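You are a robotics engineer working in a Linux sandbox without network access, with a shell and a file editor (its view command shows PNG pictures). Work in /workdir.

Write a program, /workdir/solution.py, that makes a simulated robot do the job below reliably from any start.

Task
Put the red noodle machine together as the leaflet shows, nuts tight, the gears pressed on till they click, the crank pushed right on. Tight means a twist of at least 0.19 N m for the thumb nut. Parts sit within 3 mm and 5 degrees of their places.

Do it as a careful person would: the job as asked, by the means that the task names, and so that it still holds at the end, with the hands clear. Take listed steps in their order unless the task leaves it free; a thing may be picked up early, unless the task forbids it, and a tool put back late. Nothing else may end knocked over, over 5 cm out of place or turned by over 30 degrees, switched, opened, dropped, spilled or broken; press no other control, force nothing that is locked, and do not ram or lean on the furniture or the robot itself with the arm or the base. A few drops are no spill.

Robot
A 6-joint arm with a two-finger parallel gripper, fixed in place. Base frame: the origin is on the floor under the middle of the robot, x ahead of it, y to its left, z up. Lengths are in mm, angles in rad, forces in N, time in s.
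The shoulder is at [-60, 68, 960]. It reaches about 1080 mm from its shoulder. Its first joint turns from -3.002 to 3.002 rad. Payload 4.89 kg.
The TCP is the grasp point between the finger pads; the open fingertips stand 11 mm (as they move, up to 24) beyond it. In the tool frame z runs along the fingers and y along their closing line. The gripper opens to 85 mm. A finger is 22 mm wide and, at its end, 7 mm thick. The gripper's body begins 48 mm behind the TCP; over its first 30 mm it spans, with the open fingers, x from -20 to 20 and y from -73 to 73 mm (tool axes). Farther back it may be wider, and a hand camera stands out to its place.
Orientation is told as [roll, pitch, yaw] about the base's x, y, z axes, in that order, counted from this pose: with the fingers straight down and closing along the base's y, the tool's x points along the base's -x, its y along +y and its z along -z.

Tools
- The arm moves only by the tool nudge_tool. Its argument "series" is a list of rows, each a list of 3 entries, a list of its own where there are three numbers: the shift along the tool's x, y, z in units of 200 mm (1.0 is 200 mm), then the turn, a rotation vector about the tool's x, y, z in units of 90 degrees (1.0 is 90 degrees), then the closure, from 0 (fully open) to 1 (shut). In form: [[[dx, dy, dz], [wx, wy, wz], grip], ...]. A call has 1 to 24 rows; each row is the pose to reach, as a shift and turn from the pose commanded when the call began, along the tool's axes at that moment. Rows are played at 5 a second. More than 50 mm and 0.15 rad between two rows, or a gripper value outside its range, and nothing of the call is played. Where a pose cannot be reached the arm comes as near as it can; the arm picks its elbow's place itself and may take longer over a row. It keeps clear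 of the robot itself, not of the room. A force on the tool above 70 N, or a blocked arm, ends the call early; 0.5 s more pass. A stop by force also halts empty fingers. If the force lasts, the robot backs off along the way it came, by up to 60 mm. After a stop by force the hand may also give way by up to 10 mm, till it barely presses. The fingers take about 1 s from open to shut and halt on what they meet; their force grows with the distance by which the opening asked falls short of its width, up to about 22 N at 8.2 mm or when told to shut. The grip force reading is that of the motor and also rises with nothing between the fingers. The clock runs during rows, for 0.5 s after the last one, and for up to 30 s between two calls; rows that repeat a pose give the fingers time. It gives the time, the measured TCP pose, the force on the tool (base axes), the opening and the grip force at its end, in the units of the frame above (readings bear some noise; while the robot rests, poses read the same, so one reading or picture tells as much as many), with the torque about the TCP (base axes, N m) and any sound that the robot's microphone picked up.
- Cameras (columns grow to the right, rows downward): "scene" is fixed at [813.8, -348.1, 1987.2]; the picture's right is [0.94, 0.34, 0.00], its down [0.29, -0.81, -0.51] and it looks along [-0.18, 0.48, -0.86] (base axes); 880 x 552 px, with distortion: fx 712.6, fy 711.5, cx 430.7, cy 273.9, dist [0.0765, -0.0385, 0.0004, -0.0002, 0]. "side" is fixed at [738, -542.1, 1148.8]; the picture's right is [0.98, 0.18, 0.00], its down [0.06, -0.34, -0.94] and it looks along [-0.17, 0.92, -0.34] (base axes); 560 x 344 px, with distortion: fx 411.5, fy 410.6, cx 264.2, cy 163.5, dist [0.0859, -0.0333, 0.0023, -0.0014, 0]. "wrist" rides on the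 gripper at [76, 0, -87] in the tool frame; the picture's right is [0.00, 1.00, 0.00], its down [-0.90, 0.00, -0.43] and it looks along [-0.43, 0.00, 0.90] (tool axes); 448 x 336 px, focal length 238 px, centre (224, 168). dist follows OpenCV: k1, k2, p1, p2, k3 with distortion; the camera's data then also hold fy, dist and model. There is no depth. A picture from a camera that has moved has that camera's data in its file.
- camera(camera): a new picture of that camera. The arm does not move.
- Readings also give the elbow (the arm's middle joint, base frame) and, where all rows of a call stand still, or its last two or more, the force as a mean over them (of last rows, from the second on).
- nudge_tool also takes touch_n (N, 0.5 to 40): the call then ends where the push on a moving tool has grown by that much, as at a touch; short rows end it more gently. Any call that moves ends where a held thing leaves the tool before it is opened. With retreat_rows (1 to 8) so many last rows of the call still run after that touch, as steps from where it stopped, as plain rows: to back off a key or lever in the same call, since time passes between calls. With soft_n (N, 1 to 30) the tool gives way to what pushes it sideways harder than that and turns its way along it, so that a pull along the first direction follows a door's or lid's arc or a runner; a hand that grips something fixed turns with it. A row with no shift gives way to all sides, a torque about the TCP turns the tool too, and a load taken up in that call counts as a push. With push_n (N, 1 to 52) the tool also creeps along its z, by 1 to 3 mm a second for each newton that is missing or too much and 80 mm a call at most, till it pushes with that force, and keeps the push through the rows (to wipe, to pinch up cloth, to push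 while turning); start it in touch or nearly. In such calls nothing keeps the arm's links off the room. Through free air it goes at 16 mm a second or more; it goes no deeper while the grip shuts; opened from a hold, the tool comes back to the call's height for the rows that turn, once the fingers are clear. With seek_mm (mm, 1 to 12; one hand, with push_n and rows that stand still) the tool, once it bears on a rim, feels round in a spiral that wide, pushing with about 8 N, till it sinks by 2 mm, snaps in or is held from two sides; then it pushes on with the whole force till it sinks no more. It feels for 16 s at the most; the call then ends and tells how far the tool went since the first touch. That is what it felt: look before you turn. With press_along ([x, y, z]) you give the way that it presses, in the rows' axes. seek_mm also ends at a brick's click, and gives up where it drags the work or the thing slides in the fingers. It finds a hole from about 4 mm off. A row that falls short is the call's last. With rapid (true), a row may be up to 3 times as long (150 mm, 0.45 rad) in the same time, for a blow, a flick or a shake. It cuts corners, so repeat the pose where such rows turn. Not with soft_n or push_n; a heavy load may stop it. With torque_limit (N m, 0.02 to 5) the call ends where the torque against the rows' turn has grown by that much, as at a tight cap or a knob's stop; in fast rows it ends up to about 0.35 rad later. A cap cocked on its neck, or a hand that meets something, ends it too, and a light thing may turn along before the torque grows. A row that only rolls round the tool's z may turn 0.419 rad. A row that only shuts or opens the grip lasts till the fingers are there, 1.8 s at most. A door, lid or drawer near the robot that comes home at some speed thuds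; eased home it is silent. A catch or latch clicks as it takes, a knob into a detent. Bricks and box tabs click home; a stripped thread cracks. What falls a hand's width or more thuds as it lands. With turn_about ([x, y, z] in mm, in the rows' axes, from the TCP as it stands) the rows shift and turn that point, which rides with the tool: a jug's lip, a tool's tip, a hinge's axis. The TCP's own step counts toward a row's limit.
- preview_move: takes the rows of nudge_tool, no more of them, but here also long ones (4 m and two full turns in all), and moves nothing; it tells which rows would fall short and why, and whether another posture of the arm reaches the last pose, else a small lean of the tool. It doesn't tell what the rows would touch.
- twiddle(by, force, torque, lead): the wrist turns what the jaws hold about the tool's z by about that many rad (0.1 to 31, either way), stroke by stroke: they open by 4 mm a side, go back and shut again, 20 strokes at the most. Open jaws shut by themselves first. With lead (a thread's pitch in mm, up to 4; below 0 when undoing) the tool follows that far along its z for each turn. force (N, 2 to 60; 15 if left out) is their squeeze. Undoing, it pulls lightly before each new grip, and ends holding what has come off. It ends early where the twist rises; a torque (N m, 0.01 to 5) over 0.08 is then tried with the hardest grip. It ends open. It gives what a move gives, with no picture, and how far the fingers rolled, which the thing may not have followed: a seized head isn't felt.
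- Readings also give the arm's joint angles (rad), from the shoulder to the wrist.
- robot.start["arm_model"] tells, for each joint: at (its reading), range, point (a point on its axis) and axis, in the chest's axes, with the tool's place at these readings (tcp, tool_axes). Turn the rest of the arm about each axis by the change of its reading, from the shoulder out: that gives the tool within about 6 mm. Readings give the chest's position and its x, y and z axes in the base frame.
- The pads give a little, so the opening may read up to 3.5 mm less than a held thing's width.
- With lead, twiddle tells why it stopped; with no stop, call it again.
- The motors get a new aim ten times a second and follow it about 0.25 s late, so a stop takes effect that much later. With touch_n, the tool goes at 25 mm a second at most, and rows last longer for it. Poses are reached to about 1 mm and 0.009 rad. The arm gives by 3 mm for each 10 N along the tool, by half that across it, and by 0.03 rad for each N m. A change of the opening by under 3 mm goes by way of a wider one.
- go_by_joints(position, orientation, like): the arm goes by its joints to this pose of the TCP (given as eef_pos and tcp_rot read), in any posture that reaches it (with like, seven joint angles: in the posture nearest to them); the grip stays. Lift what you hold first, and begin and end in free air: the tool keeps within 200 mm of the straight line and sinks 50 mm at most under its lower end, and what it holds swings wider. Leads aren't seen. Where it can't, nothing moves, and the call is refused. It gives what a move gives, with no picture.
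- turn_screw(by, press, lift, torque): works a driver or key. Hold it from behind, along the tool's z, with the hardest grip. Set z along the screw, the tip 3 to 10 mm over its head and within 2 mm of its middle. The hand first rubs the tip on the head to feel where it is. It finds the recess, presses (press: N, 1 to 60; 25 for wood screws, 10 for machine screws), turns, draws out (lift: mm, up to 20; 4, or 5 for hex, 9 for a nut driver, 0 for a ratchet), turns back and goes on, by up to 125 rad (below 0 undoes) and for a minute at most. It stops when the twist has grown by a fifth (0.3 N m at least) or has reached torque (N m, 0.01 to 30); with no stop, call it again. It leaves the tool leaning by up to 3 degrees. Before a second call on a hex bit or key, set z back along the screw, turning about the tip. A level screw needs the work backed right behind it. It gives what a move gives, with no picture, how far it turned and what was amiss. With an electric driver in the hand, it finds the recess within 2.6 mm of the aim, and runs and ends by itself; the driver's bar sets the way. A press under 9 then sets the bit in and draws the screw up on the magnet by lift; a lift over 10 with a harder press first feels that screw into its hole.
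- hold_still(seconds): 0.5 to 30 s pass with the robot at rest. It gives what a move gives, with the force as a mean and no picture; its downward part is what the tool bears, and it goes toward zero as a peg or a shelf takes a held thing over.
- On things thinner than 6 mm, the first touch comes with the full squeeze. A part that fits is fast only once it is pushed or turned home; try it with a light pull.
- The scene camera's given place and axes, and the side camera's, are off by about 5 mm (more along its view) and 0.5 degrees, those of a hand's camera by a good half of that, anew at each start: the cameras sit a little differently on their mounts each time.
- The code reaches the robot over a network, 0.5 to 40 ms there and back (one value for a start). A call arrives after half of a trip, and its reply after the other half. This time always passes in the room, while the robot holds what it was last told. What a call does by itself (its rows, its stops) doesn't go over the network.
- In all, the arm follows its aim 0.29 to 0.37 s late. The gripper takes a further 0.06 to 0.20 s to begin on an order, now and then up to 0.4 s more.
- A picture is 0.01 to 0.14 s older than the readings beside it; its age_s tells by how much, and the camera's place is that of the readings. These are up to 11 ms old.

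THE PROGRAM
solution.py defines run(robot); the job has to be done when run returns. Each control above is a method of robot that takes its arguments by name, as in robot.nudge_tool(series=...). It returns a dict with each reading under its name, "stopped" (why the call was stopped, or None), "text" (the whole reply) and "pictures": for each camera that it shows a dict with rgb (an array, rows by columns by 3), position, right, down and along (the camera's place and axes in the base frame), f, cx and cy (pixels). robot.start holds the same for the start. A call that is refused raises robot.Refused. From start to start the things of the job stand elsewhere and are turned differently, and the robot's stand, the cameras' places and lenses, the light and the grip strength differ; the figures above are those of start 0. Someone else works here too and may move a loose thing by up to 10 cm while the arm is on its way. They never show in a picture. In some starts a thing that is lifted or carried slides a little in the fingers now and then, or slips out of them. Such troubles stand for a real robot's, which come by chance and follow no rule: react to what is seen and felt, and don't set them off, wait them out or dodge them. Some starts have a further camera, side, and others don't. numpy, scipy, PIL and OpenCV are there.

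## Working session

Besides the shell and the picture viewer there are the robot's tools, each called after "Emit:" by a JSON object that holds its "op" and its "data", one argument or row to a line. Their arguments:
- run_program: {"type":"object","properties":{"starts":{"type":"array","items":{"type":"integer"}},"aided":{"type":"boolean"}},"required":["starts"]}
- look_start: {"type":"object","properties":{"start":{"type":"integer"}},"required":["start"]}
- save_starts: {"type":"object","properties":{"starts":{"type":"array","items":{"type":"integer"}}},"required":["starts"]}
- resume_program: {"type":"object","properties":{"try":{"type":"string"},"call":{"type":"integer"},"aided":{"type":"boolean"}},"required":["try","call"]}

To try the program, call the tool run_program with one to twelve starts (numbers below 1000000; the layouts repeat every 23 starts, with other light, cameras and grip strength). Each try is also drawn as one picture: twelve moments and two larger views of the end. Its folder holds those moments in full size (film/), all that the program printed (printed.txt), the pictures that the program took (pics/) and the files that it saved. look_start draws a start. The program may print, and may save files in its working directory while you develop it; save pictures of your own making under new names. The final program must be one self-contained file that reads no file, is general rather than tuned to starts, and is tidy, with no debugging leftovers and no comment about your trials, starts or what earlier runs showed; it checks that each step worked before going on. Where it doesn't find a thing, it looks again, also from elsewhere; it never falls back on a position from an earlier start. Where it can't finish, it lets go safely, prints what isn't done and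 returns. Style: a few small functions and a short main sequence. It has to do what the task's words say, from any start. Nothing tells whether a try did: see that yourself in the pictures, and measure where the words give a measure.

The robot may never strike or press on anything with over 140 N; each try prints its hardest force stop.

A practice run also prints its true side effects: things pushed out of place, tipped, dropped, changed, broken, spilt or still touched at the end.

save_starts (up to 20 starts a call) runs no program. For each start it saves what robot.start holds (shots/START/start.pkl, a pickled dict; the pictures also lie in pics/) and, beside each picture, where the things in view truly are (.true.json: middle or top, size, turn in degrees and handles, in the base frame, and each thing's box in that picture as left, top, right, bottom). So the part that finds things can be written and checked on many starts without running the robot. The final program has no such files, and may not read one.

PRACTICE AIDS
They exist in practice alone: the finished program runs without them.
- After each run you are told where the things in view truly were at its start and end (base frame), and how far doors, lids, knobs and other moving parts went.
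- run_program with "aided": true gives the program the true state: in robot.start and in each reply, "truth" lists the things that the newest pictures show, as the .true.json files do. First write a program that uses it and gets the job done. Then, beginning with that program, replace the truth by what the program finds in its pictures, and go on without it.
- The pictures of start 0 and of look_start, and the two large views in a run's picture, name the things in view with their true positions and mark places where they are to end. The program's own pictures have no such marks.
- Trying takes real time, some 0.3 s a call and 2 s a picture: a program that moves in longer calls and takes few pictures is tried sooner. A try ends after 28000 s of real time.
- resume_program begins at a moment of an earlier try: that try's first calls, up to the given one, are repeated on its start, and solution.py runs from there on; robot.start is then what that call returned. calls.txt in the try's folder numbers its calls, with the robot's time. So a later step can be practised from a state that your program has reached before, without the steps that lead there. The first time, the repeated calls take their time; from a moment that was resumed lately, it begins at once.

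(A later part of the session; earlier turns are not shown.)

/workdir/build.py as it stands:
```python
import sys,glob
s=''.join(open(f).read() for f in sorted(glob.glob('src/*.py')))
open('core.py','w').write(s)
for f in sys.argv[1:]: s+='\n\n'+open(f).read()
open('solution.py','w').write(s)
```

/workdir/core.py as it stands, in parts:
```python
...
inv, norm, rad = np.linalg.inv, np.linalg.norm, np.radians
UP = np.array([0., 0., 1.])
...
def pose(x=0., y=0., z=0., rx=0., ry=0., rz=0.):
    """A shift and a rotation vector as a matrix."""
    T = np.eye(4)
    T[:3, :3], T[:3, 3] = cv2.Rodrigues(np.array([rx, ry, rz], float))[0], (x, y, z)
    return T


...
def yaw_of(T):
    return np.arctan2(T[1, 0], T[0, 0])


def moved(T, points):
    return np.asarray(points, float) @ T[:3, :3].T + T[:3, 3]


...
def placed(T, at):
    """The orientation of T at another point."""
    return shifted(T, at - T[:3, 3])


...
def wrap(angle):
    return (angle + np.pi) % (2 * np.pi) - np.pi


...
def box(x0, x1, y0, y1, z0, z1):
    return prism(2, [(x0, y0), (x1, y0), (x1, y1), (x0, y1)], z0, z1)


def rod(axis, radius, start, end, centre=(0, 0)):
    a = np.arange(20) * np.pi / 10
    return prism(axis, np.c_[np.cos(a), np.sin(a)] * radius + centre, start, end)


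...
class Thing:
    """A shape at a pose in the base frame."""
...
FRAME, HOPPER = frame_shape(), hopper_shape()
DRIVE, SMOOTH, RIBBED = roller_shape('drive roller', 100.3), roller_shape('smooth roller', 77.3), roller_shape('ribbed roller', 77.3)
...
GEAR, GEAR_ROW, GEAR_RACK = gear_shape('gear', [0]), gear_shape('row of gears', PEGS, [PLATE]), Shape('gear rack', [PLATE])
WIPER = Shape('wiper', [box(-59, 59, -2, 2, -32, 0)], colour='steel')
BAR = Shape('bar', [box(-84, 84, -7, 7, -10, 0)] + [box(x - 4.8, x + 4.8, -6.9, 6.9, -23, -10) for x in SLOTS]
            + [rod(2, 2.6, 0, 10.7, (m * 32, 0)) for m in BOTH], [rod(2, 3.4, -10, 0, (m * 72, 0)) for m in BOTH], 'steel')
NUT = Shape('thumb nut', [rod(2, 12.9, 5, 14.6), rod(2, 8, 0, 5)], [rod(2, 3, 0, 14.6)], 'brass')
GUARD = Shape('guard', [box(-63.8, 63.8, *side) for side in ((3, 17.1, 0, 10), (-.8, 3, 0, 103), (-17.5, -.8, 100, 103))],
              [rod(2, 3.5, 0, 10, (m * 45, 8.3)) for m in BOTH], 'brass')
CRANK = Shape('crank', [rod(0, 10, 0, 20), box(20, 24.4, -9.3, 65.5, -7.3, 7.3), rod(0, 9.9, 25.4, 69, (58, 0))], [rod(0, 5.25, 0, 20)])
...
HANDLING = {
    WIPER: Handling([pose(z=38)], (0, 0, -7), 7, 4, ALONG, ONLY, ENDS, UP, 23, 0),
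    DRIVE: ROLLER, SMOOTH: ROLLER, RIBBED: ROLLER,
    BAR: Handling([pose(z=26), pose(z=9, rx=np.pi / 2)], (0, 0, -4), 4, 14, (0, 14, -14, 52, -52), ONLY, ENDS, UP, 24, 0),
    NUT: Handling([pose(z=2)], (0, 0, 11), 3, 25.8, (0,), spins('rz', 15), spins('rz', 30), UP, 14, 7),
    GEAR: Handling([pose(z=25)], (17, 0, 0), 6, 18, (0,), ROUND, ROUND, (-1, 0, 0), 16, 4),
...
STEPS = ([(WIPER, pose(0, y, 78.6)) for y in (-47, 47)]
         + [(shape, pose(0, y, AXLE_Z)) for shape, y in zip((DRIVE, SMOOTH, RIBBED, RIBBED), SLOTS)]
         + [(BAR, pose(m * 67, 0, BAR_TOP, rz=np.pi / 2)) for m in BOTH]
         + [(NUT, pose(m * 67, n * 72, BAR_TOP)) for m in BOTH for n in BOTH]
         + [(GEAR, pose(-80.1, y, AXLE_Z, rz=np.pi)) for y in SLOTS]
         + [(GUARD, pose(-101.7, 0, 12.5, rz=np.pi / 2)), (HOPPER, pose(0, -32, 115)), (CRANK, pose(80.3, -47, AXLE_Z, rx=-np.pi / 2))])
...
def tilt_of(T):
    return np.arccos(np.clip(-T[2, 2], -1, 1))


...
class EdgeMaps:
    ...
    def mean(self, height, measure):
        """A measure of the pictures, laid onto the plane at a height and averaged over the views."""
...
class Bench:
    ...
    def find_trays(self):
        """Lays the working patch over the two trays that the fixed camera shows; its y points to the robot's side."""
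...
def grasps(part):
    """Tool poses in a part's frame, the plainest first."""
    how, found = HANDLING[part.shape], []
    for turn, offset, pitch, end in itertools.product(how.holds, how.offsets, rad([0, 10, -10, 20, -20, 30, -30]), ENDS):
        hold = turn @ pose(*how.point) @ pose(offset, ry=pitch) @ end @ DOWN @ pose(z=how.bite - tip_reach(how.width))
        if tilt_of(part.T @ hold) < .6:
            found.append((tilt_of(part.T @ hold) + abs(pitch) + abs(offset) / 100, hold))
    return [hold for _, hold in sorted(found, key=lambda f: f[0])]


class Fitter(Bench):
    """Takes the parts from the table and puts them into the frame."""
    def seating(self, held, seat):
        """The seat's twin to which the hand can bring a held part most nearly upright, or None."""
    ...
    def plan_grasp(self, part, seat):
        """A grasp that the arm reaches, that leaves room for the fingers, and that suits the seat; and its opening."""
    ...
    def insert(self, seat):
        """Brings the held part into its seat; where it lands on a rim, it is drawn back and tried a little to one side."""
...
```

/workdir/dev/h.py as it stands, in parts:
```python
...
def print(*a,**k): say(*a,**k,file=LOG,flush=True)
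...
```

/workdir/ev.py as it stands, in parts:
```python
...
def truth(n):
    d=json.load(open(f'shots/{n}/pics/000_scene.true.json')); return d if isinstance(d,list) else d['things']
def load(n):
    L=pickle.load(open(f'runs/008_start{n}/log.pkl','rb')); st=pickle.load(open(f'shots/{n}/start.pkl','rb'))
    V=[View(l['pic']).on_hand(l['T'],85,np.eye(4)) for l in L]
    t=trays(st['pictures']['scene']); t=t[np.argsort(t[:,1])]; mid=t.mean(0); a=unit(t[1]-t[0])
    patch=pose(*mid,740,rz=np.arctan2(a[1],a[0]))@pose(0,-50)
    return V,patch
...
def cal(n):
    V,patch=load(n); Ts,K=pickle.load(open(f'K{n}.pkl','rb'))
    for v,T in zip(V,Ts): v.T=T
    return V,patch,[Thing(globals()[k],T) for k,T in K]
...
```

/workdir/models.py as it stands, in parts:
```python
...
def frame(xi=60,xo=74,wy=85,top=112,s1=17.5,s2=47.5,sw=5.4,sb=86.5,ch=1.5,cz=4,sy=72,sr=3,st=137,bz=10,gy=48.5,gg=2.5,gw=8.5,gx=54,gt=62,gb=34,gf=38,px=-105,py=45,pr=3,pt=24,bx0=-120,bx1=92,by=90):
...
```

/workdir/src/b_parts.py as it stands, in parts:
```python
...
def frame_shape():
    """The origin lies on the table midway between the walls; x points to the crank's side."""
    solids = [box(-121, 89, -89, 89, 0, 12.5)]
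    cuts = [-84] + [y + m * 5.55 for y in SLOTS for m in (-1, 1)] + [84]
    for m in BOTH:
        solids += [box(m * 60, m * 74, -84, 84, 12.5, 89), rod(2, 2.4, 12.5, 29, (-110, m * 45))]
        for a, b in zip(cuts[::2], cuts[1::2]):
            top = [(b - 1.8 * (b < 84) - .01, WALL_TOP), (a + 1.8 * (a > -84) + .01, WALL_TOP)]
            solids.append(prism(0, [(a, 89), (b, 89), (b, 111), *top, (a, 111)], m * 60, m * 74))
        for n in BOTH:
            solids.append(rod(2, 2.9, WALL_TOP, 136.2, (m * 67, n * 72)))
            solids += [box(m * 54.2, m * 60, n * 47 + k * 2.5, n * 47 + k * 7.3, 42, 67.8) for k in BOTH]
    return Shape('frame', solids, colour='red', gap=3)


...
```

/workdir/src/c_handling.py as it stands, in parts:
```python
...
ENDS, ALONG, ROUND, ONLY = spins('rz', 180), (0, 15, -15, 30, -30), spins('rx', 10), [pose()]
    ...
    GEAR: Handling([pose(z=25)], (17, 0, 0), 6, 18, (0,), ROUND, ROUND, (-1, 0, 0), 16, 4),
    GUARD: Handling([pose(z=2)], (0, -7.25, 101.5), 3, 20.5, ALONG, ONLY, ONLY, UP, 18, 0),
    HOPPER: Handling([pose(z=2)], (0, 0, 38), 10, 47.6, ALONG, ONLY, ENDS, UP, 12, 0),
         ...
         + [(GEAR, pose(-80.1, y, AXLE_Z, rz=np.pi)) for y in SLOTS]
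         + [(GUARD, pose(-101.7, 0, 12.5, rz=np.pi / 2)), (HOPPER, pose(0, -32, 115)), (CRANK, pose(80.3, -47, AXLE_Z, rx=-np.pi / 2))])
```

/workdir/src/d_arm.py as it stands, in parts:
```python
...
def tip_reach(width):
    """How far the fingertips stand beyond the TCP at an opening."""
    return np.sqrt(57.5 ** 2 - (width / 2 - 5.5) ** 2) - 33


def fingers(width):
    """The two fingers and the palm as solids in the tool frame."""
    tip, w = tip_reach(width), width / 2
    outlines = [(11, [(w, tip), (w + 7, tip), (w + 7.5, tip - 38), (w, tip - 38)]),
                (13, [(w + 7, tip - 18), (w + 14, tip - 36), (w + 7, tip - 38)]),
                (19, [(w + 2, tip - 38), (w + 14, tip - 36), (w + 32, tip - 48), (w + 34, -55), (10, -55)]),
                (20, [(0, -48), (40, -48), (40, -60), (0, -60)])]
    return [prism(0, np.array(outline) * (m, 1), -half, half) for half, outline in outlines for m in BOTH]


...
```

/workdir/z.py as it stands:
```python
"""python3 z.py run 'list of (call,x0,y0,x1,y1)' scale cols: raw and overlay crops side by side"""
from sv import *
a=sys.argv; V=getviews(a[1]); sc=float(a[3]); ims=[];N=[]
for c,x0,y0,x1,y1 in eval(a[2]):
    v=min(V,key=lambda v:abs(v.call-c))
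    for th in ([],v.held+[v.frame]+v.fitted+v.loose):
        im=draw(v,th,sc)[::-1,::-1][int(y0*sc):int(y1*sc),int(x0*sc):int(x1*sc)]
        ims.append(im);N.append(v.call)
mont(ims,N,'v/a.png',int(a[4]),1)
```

```bash
cd /workdir
python3 - <<'E'
s=open('src/d_arm.py').read()
s=s.replace("** 2) - 33\n","** 2) - 33.2\n")
s=s.replace("(13, [(w + 7, tip - 18), (w + 14, tip - 36), (w + 7, tip - 38)]),","(9, [(w + 7, tip - 6.5), (w + 12, tip - 6.5), (w + 14.5, tip - 11), (w + 15, tip - 38), (w + 7, tip - 38)]),")
s=s.replace("(19, [(w + 2, tip - 38), (w + 14, tip - 36),","(19, [(w + 2, tip - 38), (w + 15, tip - 33),")
open('src/d_arm.py','w').write(s)
s=open('src/b_parts.py').read()
s=s.replace("box(-121, 89, -89, 89, 0, 12.5)","box(-121, 89, -89, 89, 0, 13)").replace("-84, 84, 12.5, 89), rod(2, 2.4, 12.5, 29","-84, 84, 14, 89), rod(2, 2.4, 14, 29")
open('src/b_parts.py','w').write(s)
s=open('src/c_handling.py').read()
s=s.replace("pose(-101.7, 0, 12.5,","pose(-101.7, 0, 14,").replace("ONLY, ONLY, UP, 18, 0)","ONLY, ONLY, UP, 17, 6)")
open('src/c_handling.py','w').write(s)
E
python3 build.py; python3 z.py 014_start7 "[(182,164,110,284,230),(176,164,100,284,220),(172,164,100,284,220),(248,130,100,320,220)]" 3.5 4
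```

```text
Traceback (most recent call last):
  File "/workdir/z.py", line 9, in <module>
    mont(ims,N,'v/a.png',int(a[4]),1)
    ~~~~^^^^^^^^^^^^^^^^^^^^^^^^^^^^^
  File "/workdir/mont.py", line 7, in mont
    cv2.imwrite(out,np.vstack([np.hstack(T[i:i+cols]) for i in range(0,len(T),cols)]))
                    ~~~~~~~~~^^^^^^^^^^^^^^^^^^^^^^^^^^^^^^^^^^^^^^^^^^^^^^^^^^^^^^^^
ValueError: all the input array dimensions except for the concatenation axis must match exactly, but along dimension 1, the array at index 0 has size 1680 and the array at index 1 has size 2170
```

View /workdir/v/a.png

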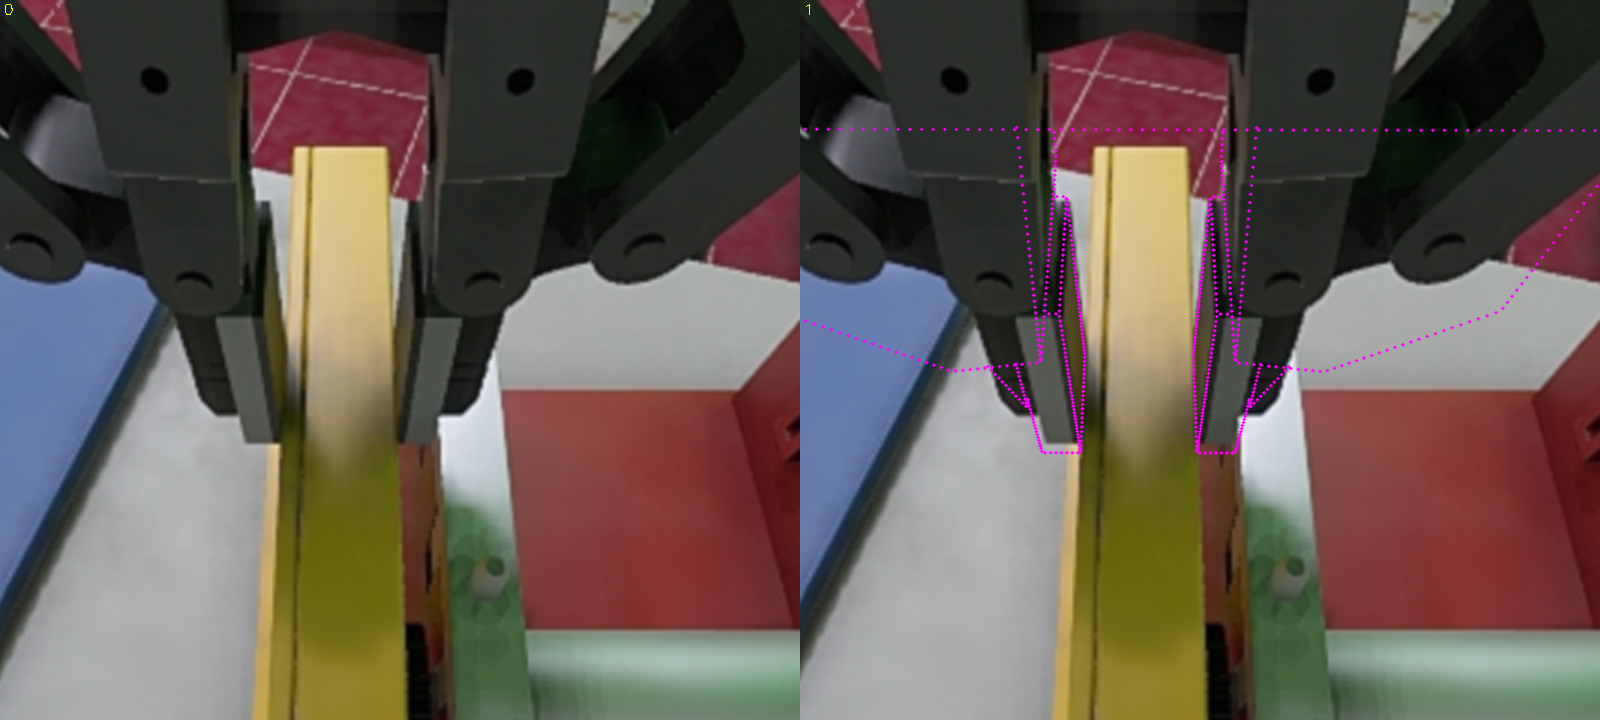

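```bash
cd /workdir; python3 z.py 014_start7 "[(182,174,110,274,210),(176,174,100,274,200),(172,174,130,274,230),(188,174,110,274,210)]" 3.2 4 && echo ok
```

```text
ok
```

View /workdir/v/a.png

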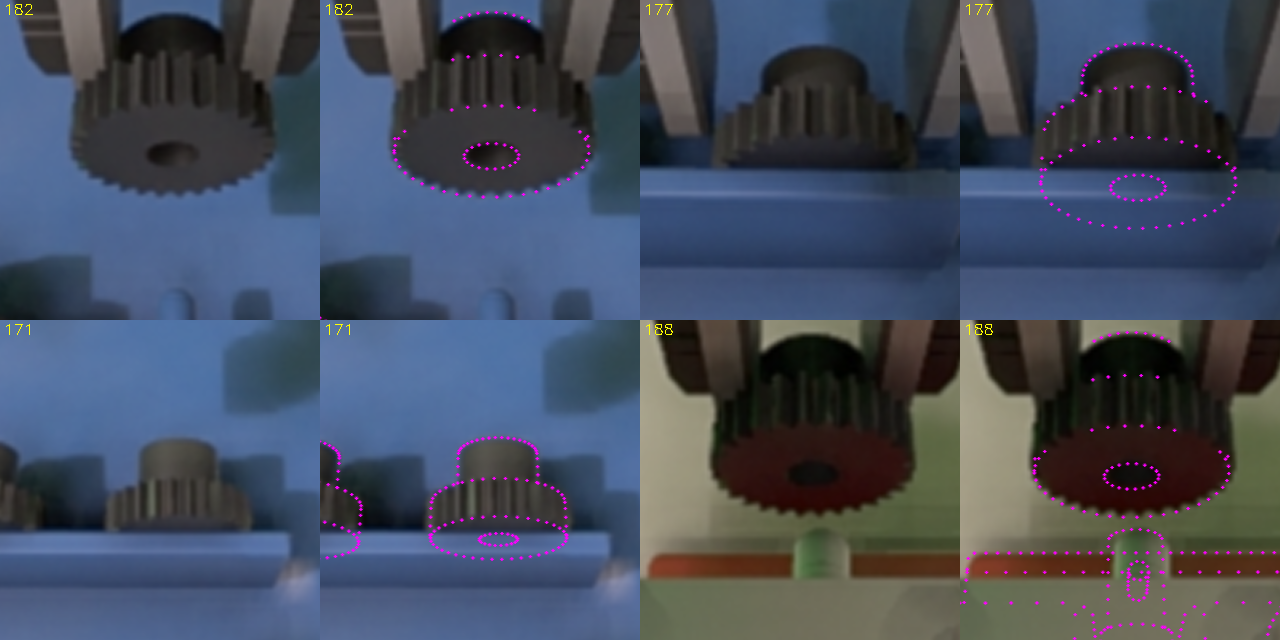

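```bash
cd /workdir; cat > t22.py <<'E'
from ev import *
np.set_printoptions(precision=1,suppress=True,linewidth=170)
print(truth(0)[1]); print(sorted({t['name'] for t in truth(0)}))
for n in (0,9,17):
    V,p,K=cal(n); print(n)
    for t in truth(n):
        c=np.array(t['centre']); k=min(K,key=lambda k:norm(k.centre-c))
        if norm(k.centre-c)<12: print('  ',t['name'][:12],k.shape.name[:5],round(np.degrees(wrap(yaw_of(k.T)-rad(t['turn_deg'] if 'turn_deg' in t else t['turn'])))),k.T[2,2].round(),end=';')
    print()
E
python3 t22.py
```

```text
{'name': 'roller wiper', 'centre': [384.0, 668.0, 762.0], 'size': [118.0, 4.0, 32.0], 'yaw': -45.0, 'tilt': 0, 'foot_top_z': [746.0, 778.0], 'box': [392, 111, 415, 156]}
['bearing bar', 'crank', 'drive roller', 'gear', 'gear guard', 'hopper', 'machine frame', 'ribbed roller', 'roller wiper', 'smooth roller']
0Traceback (most recent call last):
  File "/workdir/t22.py", line 8, in <module>
    if norm(k.centre-c)<12: print('  ',t['name'][:12],k.shape.name[:5],round(np.degrees(wrap(yaw_of(k.T)-rad(t['turn_deg'] if 'turn_deg' in t else t['turn'])))),k.T[2,2].round(),end=';')
                                                                                                                                                   ~^^^^^^^^
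KeyError: 'turn'
```

```bash
cd /workdir; sed -i "s/t\['turn_deg'\] if 'turn_deg' in t else t\['turn'\]/t['yaw']/; s/^print(truth(0)\[1\]).*//" t22.py; python3 t22.py; python3 - <<'E'
import sys; sys.path.insert(0,'/workdir')
import os; os.chdir('/workdir')
from ev import *
for n in range(23):
    print(n,[(t['name'][:9],round(norm(np.array(t['centre'][:2])-(60,0))),round(np.degrees(wrap(rad(t['yaw'])-np.arctan2(t['centre'][1],t['centre'][0]-60))))) for t in truth(n) if norm(np.array(t['centre'][:2])-(60,0))>915 or t['tilt']>2 and t['name'] in('bearing bar','hopper','gear guard')],round(norm(np.array(truth(n)[0]['centre'][:2])-(60,0))))
E
```

```text
0
   machine fram frame 0 1.0;   roller wiper wiper 0 1.0;   roller wiper wiper 0 1.0;   drive roller drive -90 1.0;   smooth rolle smoot -90 1.0;   ribbed rolle ribbe -90 1.0;   ribbed rolle ribbe -90 1.0;   bearing bar bar -90 1.0;   bearing bar bar -90 1.0;   hopper hoppe 0 1.0;   gear guard guard 90 1.0;   crank crank -90 1.0;   gear gear -125 1.0;   gear gear -126 1.0;   gear gear -127 1.0;   gear gear -128 1.0;
9
   machine fram frame 0 1.0;   roller wiper wiper 0 1.0;   roller wiper wiper -180 1.0;   drive roller drive -90 1.0;   smooth rolle smoot -90 1.0;   ribbed rolle ribbe -90 1.0;   ribbed rolle ribbe -90 1.0;   bearing bar bar 90 1.0;   bearing bar bar -90 1.0;   hopper hoppe 180 1.0;   gear guard guard 90 1.0;   crank crank -90 1.0;   gear gear -128 1.0;   gear gear -128 1.0;   gear gear -128 1.0;
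17
   machine fram frame 0 1.0;   roller wiper wiper 180 1.0;   roller wiper wiper -1 1.0;   drive roller drive -90 1.0;   smooth rolle smoot -90 1.0;   ribbed rolle ribbe -90 1.0;   ribbed rolle ribbe -90 1.0;   bearing bar bar 90 0.0;   bearing bar bar -90 1.0;   hopper hoppe 0 1.0;   gear guard guard 90 1.0;   crank crank -90 1.0;   gear gear -125 1.0;   gear gear -134 1.0;   gear gear -135 1.0;   gear gear -136 1.0;
0 [('bearing b', 955, -36)] 610
1 [('bearing b', 753, 42), ('bearing b', 1032, 97), ('crank', 938, 33)] 574
2 [('hopper', 922, -74), ('gear guar', 961, 125), ('crank', 1008, 40), ('gear', 922, -102)] 645
3 [('hopper', 955, -149), ('gear guar', 942, -43), ('crank', 957, 39)] 671
4 [('bearing b', 940, -71), ('gear guar', 920, -52), ('crank', 1030, 32), ('gear', 947, -111)] 699
5 [('crank', 938, 40)] 617
6 [('bearing b', 944, 121), ('gear guar', 960, 93), ('crank', 1007, 34), ('gear', 923, -110)] 656
7 [] 621
8 [('gear guar', 921, -53), ('crank', 1034, 31), ('gear', 951, -113)] 784
9 [('roller wi', 929, -129), ('roller wi', 956, -128), ('hopper', 1000, -126)] 697
10 [('crank', 977, 38)] 613
11 [('bearing b', 904, -51), ('crank', 947, 39)] 696
12 [] 619
13 [('crank', 961, 31)] 695
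14 [('crank', 919, 33)] 638
15 [('crank', 987, 37)] 681
16 [('crank', 995, 38)] 696
17 [('bearing b', 842, 115), ('gear guar', 948, -46), ('crank', 1047, 38), ('gear', 926, -96), ('gear', 962, -97)] 738
18 [('crank', 938, 40)] 568
19 [('gear guar', 982, 110), ('crank', 1017, 36), ('gear', 932, -107)] 730
20 [('hopper', 978, -113), ('crank', 919, 33)] 707
21 [('hopper', 954, -123)] 738
22 [('bearing b', 786, 21), ('hopper', 937, -125), ('gear guar', 1003, 44)] 532
```

```bash
cd /workdir; cat > tb.py <<'E'
"""planner test on truth-built benches"""
from ev import *
import core
core.print=lambda *a,**k:None
class R: pass
def bench(n):
    r=R(); r.start=pickle.load(open(f'shots/{n}/start.pkl','rb')); r.camera=lambda camera:r.start
    b=Fitter(r); b.find_trays(); tr=truth(n); cy=[t['yaw'] for t in tr if t['name']=='crank'][0]
    M={'machine frame':(FRAME,0),'roller wiper':(WIPER,0),'drive roller':(DRIVE,-90),'smooth roller':(SMOOTH,-90),'ribbed roller':(RIBBED,-90),'bearing bar':(BAR,-90),'hopper':(HOPPER,0),'gear guard':(GUARD,90),'crank':(CRANK,-90),'gear':(GEAR,0)}
    for t in tr:
        s,d=M[t['name']]; T=pose(rz=rad(cy+90 if s is GEAR else t['yaw']+d)); T=placed(T,np.array(t['centre'])-moved(T,s.centre))
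        if s is FRAME: T[2,3]=740; b.frame=Thing(s,T)
        else: b.loose.append(Thing(s,T))
    g=[t for t in b.loose if t.shape is GEAR]; b.fixtures.append(Thing(GEAR_RACK,placed(g[0].T,np.mean([t.T[:3,3] for t in g],0))))
    return b
if __name__=='__main__':
  for n in eval(sys.argv[1]):
    b=bench(n); print(n,end=': '); t0=time.time()
    for shape,seat in STEPS:
        if shape is not NUT:
            for part in [p for p in b.loose if p.shape is shape]:
                try:
                    hold,op=b.plan_grasp(part,seat); tw=b.seating(Thing(shape,inv(hold)),seat); sl=(op-HANDLING[shape].width)/2
                    a,c=round(np.degrees(tilt_of(part.T@hold))),round(np.degrees(tilt_of(b.frame.T@tw@hold)))
                    if (a or c) and shape not in(SMOOTH,RIBBED) or c>46 or sl<(3.9 if 'roller' in shape.name else 6): print(shape.name[:5],a,c,sl,end=' | ')
                    break
                except Trouble as e: print('NO',shape.name,end=' | ')
            b.loose.remove(part)
        b.fitted.append(Thing(shape,seat))
    print('%.0fs'%(time.time()-t0),flush=True)
E
sed -i 's/rad(\[0, 10, -10, 20, -20, 30, -30\])/rad([0, 10, -10, 20, -20, 30, -30, 40, -40])/; s/if tilt_of(part.T @ hold) < .6:/if tilt_of(part.T @ hold) < .8:/' src/g_job.py; python3 build.py; (timeout 550 python3 tb.py "range(0,12)" > /tmp/a.txt & timeout 550 python3 tb.py "range(12,23)" > /tmp/b.txt; wait); cat /tmp/a.txt /tmp/b.txt
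```

```text
0: bar 20 20 7.0 | gear 0 20 7.0 | gear 0 20 7.0 | crank 0 30 2.5 | 9s
1: bar 30 30 7.0 | gear 0 20 7.0 | gear 0 20 7.0 | crank 0 30 2.5 | 9s
2: gear 0 20 7.0 | gear 10 20 7.0 | NO guard | hoppe 10 10 7.0 | crank 20 30 2.5 | 11s
3: gear 0 20 7.0 | gear 0 20 7.0 | NO guard | hoppe 10 10 7.0 | crank 10 30 2.5 | 11s
4: drive 0 0 2.5000000000000018 | bar 10 10 7.0 | gear 0 20 7.0 | gear 10 20 7.0 | NO guard | NO crank | 17s
5: gear 0 20 7.0 | gear 0 20 7.0 | crank 0 30 2.5 | 9s
6: bar 10 10 7.0 | gear 0 20 7.0 | gear 10 20 7.0 | NO guard | crank 20 30 2.5 | 11s
7: drive 0 0 2.5000000000000018 | gear 0 20 7.0 | gear 0 20 7.0 | crank 0 30 2.5 | 15s
8: gear 0 20 7.0 | gear 10 20 7.0 | NO guard | NO crank | 12s
9: wiper 10 10 7.0 | gear 0 20 7.0 | gear 0 20 7.0 | hoppe 40 40 7.0 | crank 0 30 2.5 | 9s
10: drive 0 0 2.5000000000000018 | gear 0 20 7.0 | gear 0 20 7.0 | crank 10 30 2.5 | 15s
11: gear 20 0 7.0 | NO gear | NO gear | gear 22 22 2.5 | NO gear | NO gear | NO gear | crank 0 30 2.5 | 26s
12: drive 0 0 2.5000000000000018 | gear 0 20 7.0 | gear 0 20 7.0 | crank 0 30 2.5 | 15s
13: drive 0 0 2.5000000000000018 | gear 0 20 7.0 | gear 0 20 7.0 | crank 10 30 2.5 | 15s
14: gear 0 20 7.0 | gear 0 20 7.0 | crank 0 30 2.5 | 8s
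15: drive 0 0 2.5000000000000018 | gear 0 20 7.0 | gear 0 20 7.0 | crank 10 30 2.5 | 14s
```

```bash
cd /workdir; timeout 200 python3 tb.py "range(16,23)" 2>&1 | tail -12 | cut -c1-200; python3 - <<'E'
import cv2,json,numpy as np
out=[]
for n in (11,17,4):
    im=cv2.imread(f'shots/{n}/pics/000_scene.png'); d=json.load(open(f'shots/{n}/pics/000_scene.true.json')); d=d if isinstance(d,list) else d['things']
    b=np.array([t['box'] for t in d if t['name']=='gear']).mean(0); x,y=int((b[0]+b[2])/2),int((b[1]+b[3])/2)
    im=np.pad(im,((120,120),(120,120),(0,0))); out.append(cv2.resize(im[y+20:y+220,x+10:x+230],None,fx=2.2,fy=2.2,interpolation=cv2.INTER_CUBIC))
cv2.imwrite('v/a.png',np.hstack(out))
E
```

```text
(no output)
```

View /workdir/v/a.png

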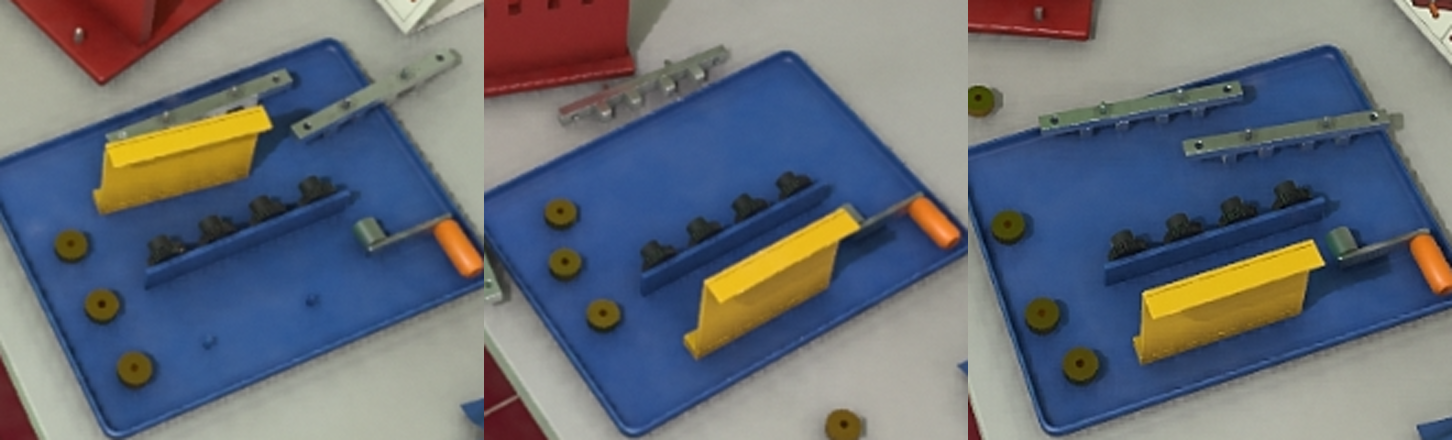

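```bash
cd /workdir; for n in 0 2 7 14; do echo "-- $n"; grep -n "again\|heard" runs/013_start$n/log.txt | cut -c1-150 | head -5; grep "pushed" runs/013_start$n/log.txt | head -9 | awk -F'[][]' '{split($2,a," "); printf "(%s %s %s) ",a[1],a[2],a[3]}'; echo; grep "inspect" runs/013_start$n/log.txt | head -8 | tr -d '\n' | sed 's/  inspect//g'; echo; grep " frame" runs/013_start$n/log.txt | awk -F'[][]' '{split($2,a," "); n++; x+=a[1]; y+=a[2]; xx+=a[1]^2; yy+=a[2]^2; t+=a[3]^2} END {print "frame mean",x/n,y/n,"rms",sqrt(xx/n),sqrt(yy/n),sqrt(t/n)}'; done; sed -n '/^== 0 /,/^== 4 /p' runs/013_start14/log.txt | cut -c1-140 | grep -v frame
```

```text
-- 0
142:the thumb nut did not get tight; trying again
184:the thumb nut did not go in; trying again
(0.3 -0.3 0.2) (0.7 0.4 16.) (0.7 0.5 -0.2) (-0.4 0.3 6.3) (0.2 0.3 1.7) (0.1 0.5 1.3) (-0.3 0.5 -0.1) (-0.3 0.7 -0.2) (-0. 0.1 -2.1) 
 [ 0.6 -0.1 -0.2] 0.66 [-0.2  0.7 -0.3] 0.79 [0.3 0.1 2.5] 0.45 [0.6 1.2 0.7] 0.45 [0.2 0.8 1.3] 0.34 [-0.   0.5  0.8] 0.37 [-0.4 -0.1  0.8] 0.50 [-0.1  0.3  0.1] 0.64
frame mean 0.125 0.0666667 rms 0.503046 0.342377 0.170783
-- 2
133:the thumb nut is not where it was; trying again
157:the thumb nut did not get tight; trying again
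199:the thumb nut did not go in; trying again
(-0.2 -0.1 3.1) (-1.4 0.5 2.8) (-0.5 0.3 1.7) (-0.2 1.2 4.7) (-0.1 1.5 20.4) (-0.8 1.1 1.2) (-0.1 0.1 14.4) (-0.2 -1.9 27.9) (-1.4 0.5 0.1) 
 [-0.1  0.5 -0.5] 0.79 [0.2 0.8 0.4] 0.80 [-0.2  0.2  1.7] 0.52 [0.6 0.3 0.7] 0.54 [-1.2  0.5  1.5] 0.36 [1.3 0.1 0.2] 0.40 [-0.4  0.1  0.5] 0.58 [ 0.  -0.2  1.4] 0.58
frame mean -0.0763158 0.0947368 rms 0.352808 0.331662 0.101307
-- 7
113:the thumb nut is not where it was; trying again
157:the thumb nut did not get tight; trying again
199:the thumb nut did not go in; trying again
(0.6 -0.1 2.6) (-1.2 -0.3 0.2) (-0.4 0.4 1.4) (-0.7 0.7 1.) (-0.5 -0. 0.2) (-0.3 0.4 -0.) (0.8 0.7 0.2) (-0.4 -0.5 -0.3) (-0.1 0. 6.8) 
 [ 0.  -0.2  0.4] 0.80 [-0.1  0.1  0.3] 0.72 [0.8 0.5 1.3] 0.54 [1.6 0.1 0.1] 0.57 [0.1 0.9 0.8] 0.43 [ 1.  -0.1 -0.5] 0.57 [ 0.5  0.3 -0.2] 0.57 [-0.5 -0.7  0.4] 0.55
frame mean 0.345946 0.0567568 rms 0.483232 0.375248 0.238803
-- 14
326:the guard did not go in; trying again
(0.2 0.5 -0.6) (-0.5 0.3 4.6) (0.9 -0.6 4.6) (-1.4 0.5 4.6) (0.5 0.7 4.6) (0.7 -0.9 4.5) (-0.4 -0.3 0.5) (-0.1 0.1 0.2) (0.5 -0. -0.1) 
 [ 0.2  0.5 -0.3] 0.55 [ 0.4  1.1 -0.2] 0.60 [-0.1 -0.7  0.1] 0.61 [ 0.5 -0.6 -0.5] 0.59 [ 0.8 -0.1 -0.3] 0.44 [ 0.1 -0.7 -0.3] 0.52 [-0.3 -0.8 -0.4] 0.66 [-0.5 -0.2 -0.4] 0.63
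frame mean 0.04 0.08 rms 0.389872 0.31728 0.126491
== 0 call 63
   confirm wiper [-0.2  0.8 -1.1] z 37.4 0.63 0.64 [-0.   0.1  0. ]
   confirm wiper [ 0.  -0.3 -0.4] z 36.9 0.65 0.71 [ 0.  -0.2 -0. ]
   #80 held [-0.   0.   0.  -0.  -0.   0.3] 45 [-0.2  0.   0.  -0.  -0.4  0.3] 48 w4.1
== 0h call 80
   #84 held [-0.  -0.1 -0.  -0.   0.  -0. ] 37 [-0.3 -0.1 -0.  -0.   0.  -0. ] 42 w4.1
   #88 held [-0.   0.1 -0.   0.   0.   0.1] 33 [-0.2  0.1 -0.  -0.  -0.2  0.1] 36 w4.1
  at wiper [ 0.3  0.5  0.1 -0.4  0.2  0. ] tilt 0
  pushed [ 0.2  0.5 -0.6 -0.2  0.1 -0.1] [0.0, -0.6, 4.7] [0.09, 0.0, -0.01]
  inspect [ 0.2  0.5 -0.3] 0.55
== 1 call 96
   confirm wiper [ 0.4 -0.  -0.4] z 43.5 0.34 0.28 [-0.2  2.8 -0. ]
   confirm wiper [-0.1  0.2 -1.4] z 42.1 0.38 0.43 [ 0.1  0.  -0. ]
   #114 held [ 0.   0.1 -0.  -0.   0.   0.2] 19 [-4.3 -0.   3.   0.1 -3.6 -0.1] 27 w3.7
== 1h call 114
   #118 held [-0.   0.   0.  -0.1 -0.   0. ] 14 [-3.8  0.1  3.1 -0.  -3.3  0.1] 25 w3.7
   #122 held [-0.  -0.1  0.  -0.1 -0.  -0.1] 9 [-4.1 -0.   3.  -0.  -3.6  0. ] 23 w3.7
   #125 nudge_tool {'touch_n': 5} F [-0.4  0.  -0.1] w 3.7 |  stopped in row 13: 
  at wiper [ 0.  -0.3  5.2  0.1  0.1 -0.1] tilt 0
  pushed [-0.5  0.3  4.6 -0.3 -0.1 -0.1] [0.2, 0.5, 4.2] [-0.11, -0.06, 0.02]
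   #129 held [-0.  -0.   0.  -0.  -0.  -0.1] 13 [ 0.  -0.   0.   0.  -3.6 -0.1] 23 w3.7
   #132 nudge_tool {'touch_n': 5} F [ 1.8 -2.7 -1. ] w 3.7 |  stopped in row 9: 
  at wiper [ 0.9 -0.3 13.7 -0.1  0.4 -0.3] tilt 0
  pushed [ 0.9 -0.6  4.6  0.3  0.1 -0.1] [-2.4, -3.6, 6.5] [-0.11, 0.07, 0.06]
   #138 held [ 0.  -0.1  0.  -0.1  0.  -0. ] 12 [-1.3 -0.1  0.1 -0.1  3.8 -0.1] 14 w3.7
   #141 nudge_tool {'touch_n': 5} F [ 1.   1.3 -0.7] w 3.7 |  stopped in row 14: 
  at wiper [-1.4  0.5  4.6 -0.2 -0.   0.4] tilt 1
  pushed [-1.4  0.5  4.6 -0.3 -0.   0.4] [-0.6, 5.8, 4.9] [0.08, 0.01, -0.06]
   #145 held [ 0.  -0.   0.   0.  -0.   0.1] 13 [-4.6  0.   0.  -0.1 -0.3  0.2] 25 w3.7
   #148 nudge_tool {'touch_n': 5} F [0.5 1.  1.5] w 3.7 |  stopped in row 14: 
  at wiper [ 0.7  0.6  4.7 -0.   0.   0. ] tilt 1
  pushed [ 0.5  0.7  4.6 -0.2  0.   0. ] [2.1, 1.0, 4.9] [0.15, -0.04, -0.05]
   #152 held [ 0.  -0.  -0.   0.1  0.  -0. ] 19 [-1.4  0.   3.   0.   3.3 -0.1] 25 w3.7
   #155 nudge_tool {'touch_n': 5} F [-0.4 -1.  -0.5] w 3.7 |  stopped in row 14: 
  at wiper [ 0.7 -0.7  4.5  0.   0.1 -0.1] tilt 0
  pushed [ 0.7 -0.9  4.5  0.2  0.1 -0.2] [-4.1, -2.2, 3.8] [0.05, 0.16, 0.02]
  inspect [ 0.4  1.1 -0.2] 0.60
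== 2 call 160
   confirm drive roller [-0.4  0.3 -0.8] z 23.8 0.60 0.60 [-0.1 -0.   0. ]
   confirm drive roller [ 0.2 -0.   0.8] z 24.5 0.51 0.62 [ 0.1 -0.3 -0. ]
   #178 held [ 0.  -0.   0.  -0.  -0.  -0.1] 62 [-0.  -0.   0.  -0.  -0.7 -0.1] 73 w28.0
== 2h call 178
   #182 held [ 0.  -0.1  0.  -0.  -0.  -0.1] 58 [-0.  -0.1 -0.  -0.  -0.6 -0.1] 62 w28.0
   #185 held [-0. -0. -0. -0. -0. -0.] 59 [-0.2 -0.  -0.1 -0.  -0.6 -0. ] 65 w28.0
  at drive roller [-0.4 -0.4  0.5 -0.2  0.6  0.1] tilt 1
  pushed [-0.4 -0.3  0.5 -0.1  0.5  0.1] [-1.0, 0.7, 2.5] [-0.19, -0.08, 0.04]
  inspect [-0.1 -0.7  0.1] 0.61
== 3 call 193
   confirm smooth roller [0.2 0.4 1.1] z 25.0 0.61 0.57 [ 0.   0.1 -0. ]
   confirm smooth roller [-0.2 -0.2 -0.3] z 24.7 0.55 0.56 [-0.2 -0.1  0. ]
   #211 held [-0. -0. -0.  0. -0.  0.] 58 [-0.5 -0.  -0.1 -0.  -1.1  0.1] 69 w28.0
== 3h call 211
   #215 held [-0.1 -0.  -0.   0.   0.  -0. ] 50 [-0.5 -0.  -0.2 -0.  -1.1  0. ] 64 w28.0
   #218 held [ 0.  -0.1 -0.  -0.   0.   0. ] 41 [-0.4 -0.2 -0.2  0.  -2.3  0. ] 47 w28.0
   #221 nudge_tool {'touch_n': 5} F [ 0.3  0.2 -1.8] w 28.0 |  stopped in row 20: 
  at smooth roller [-0.1  0.2  0.3  0.   0.1  0. ] tilt 44
  pushed [-0.1  0.1  0.2  0.1  0.1  0. ] [0.1, 1.4, 2.0] [-0.22, -0.08, -0.01]
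  inspect [ 0.5 -0.6 -0.5] 0.59
== 4 call 226
```

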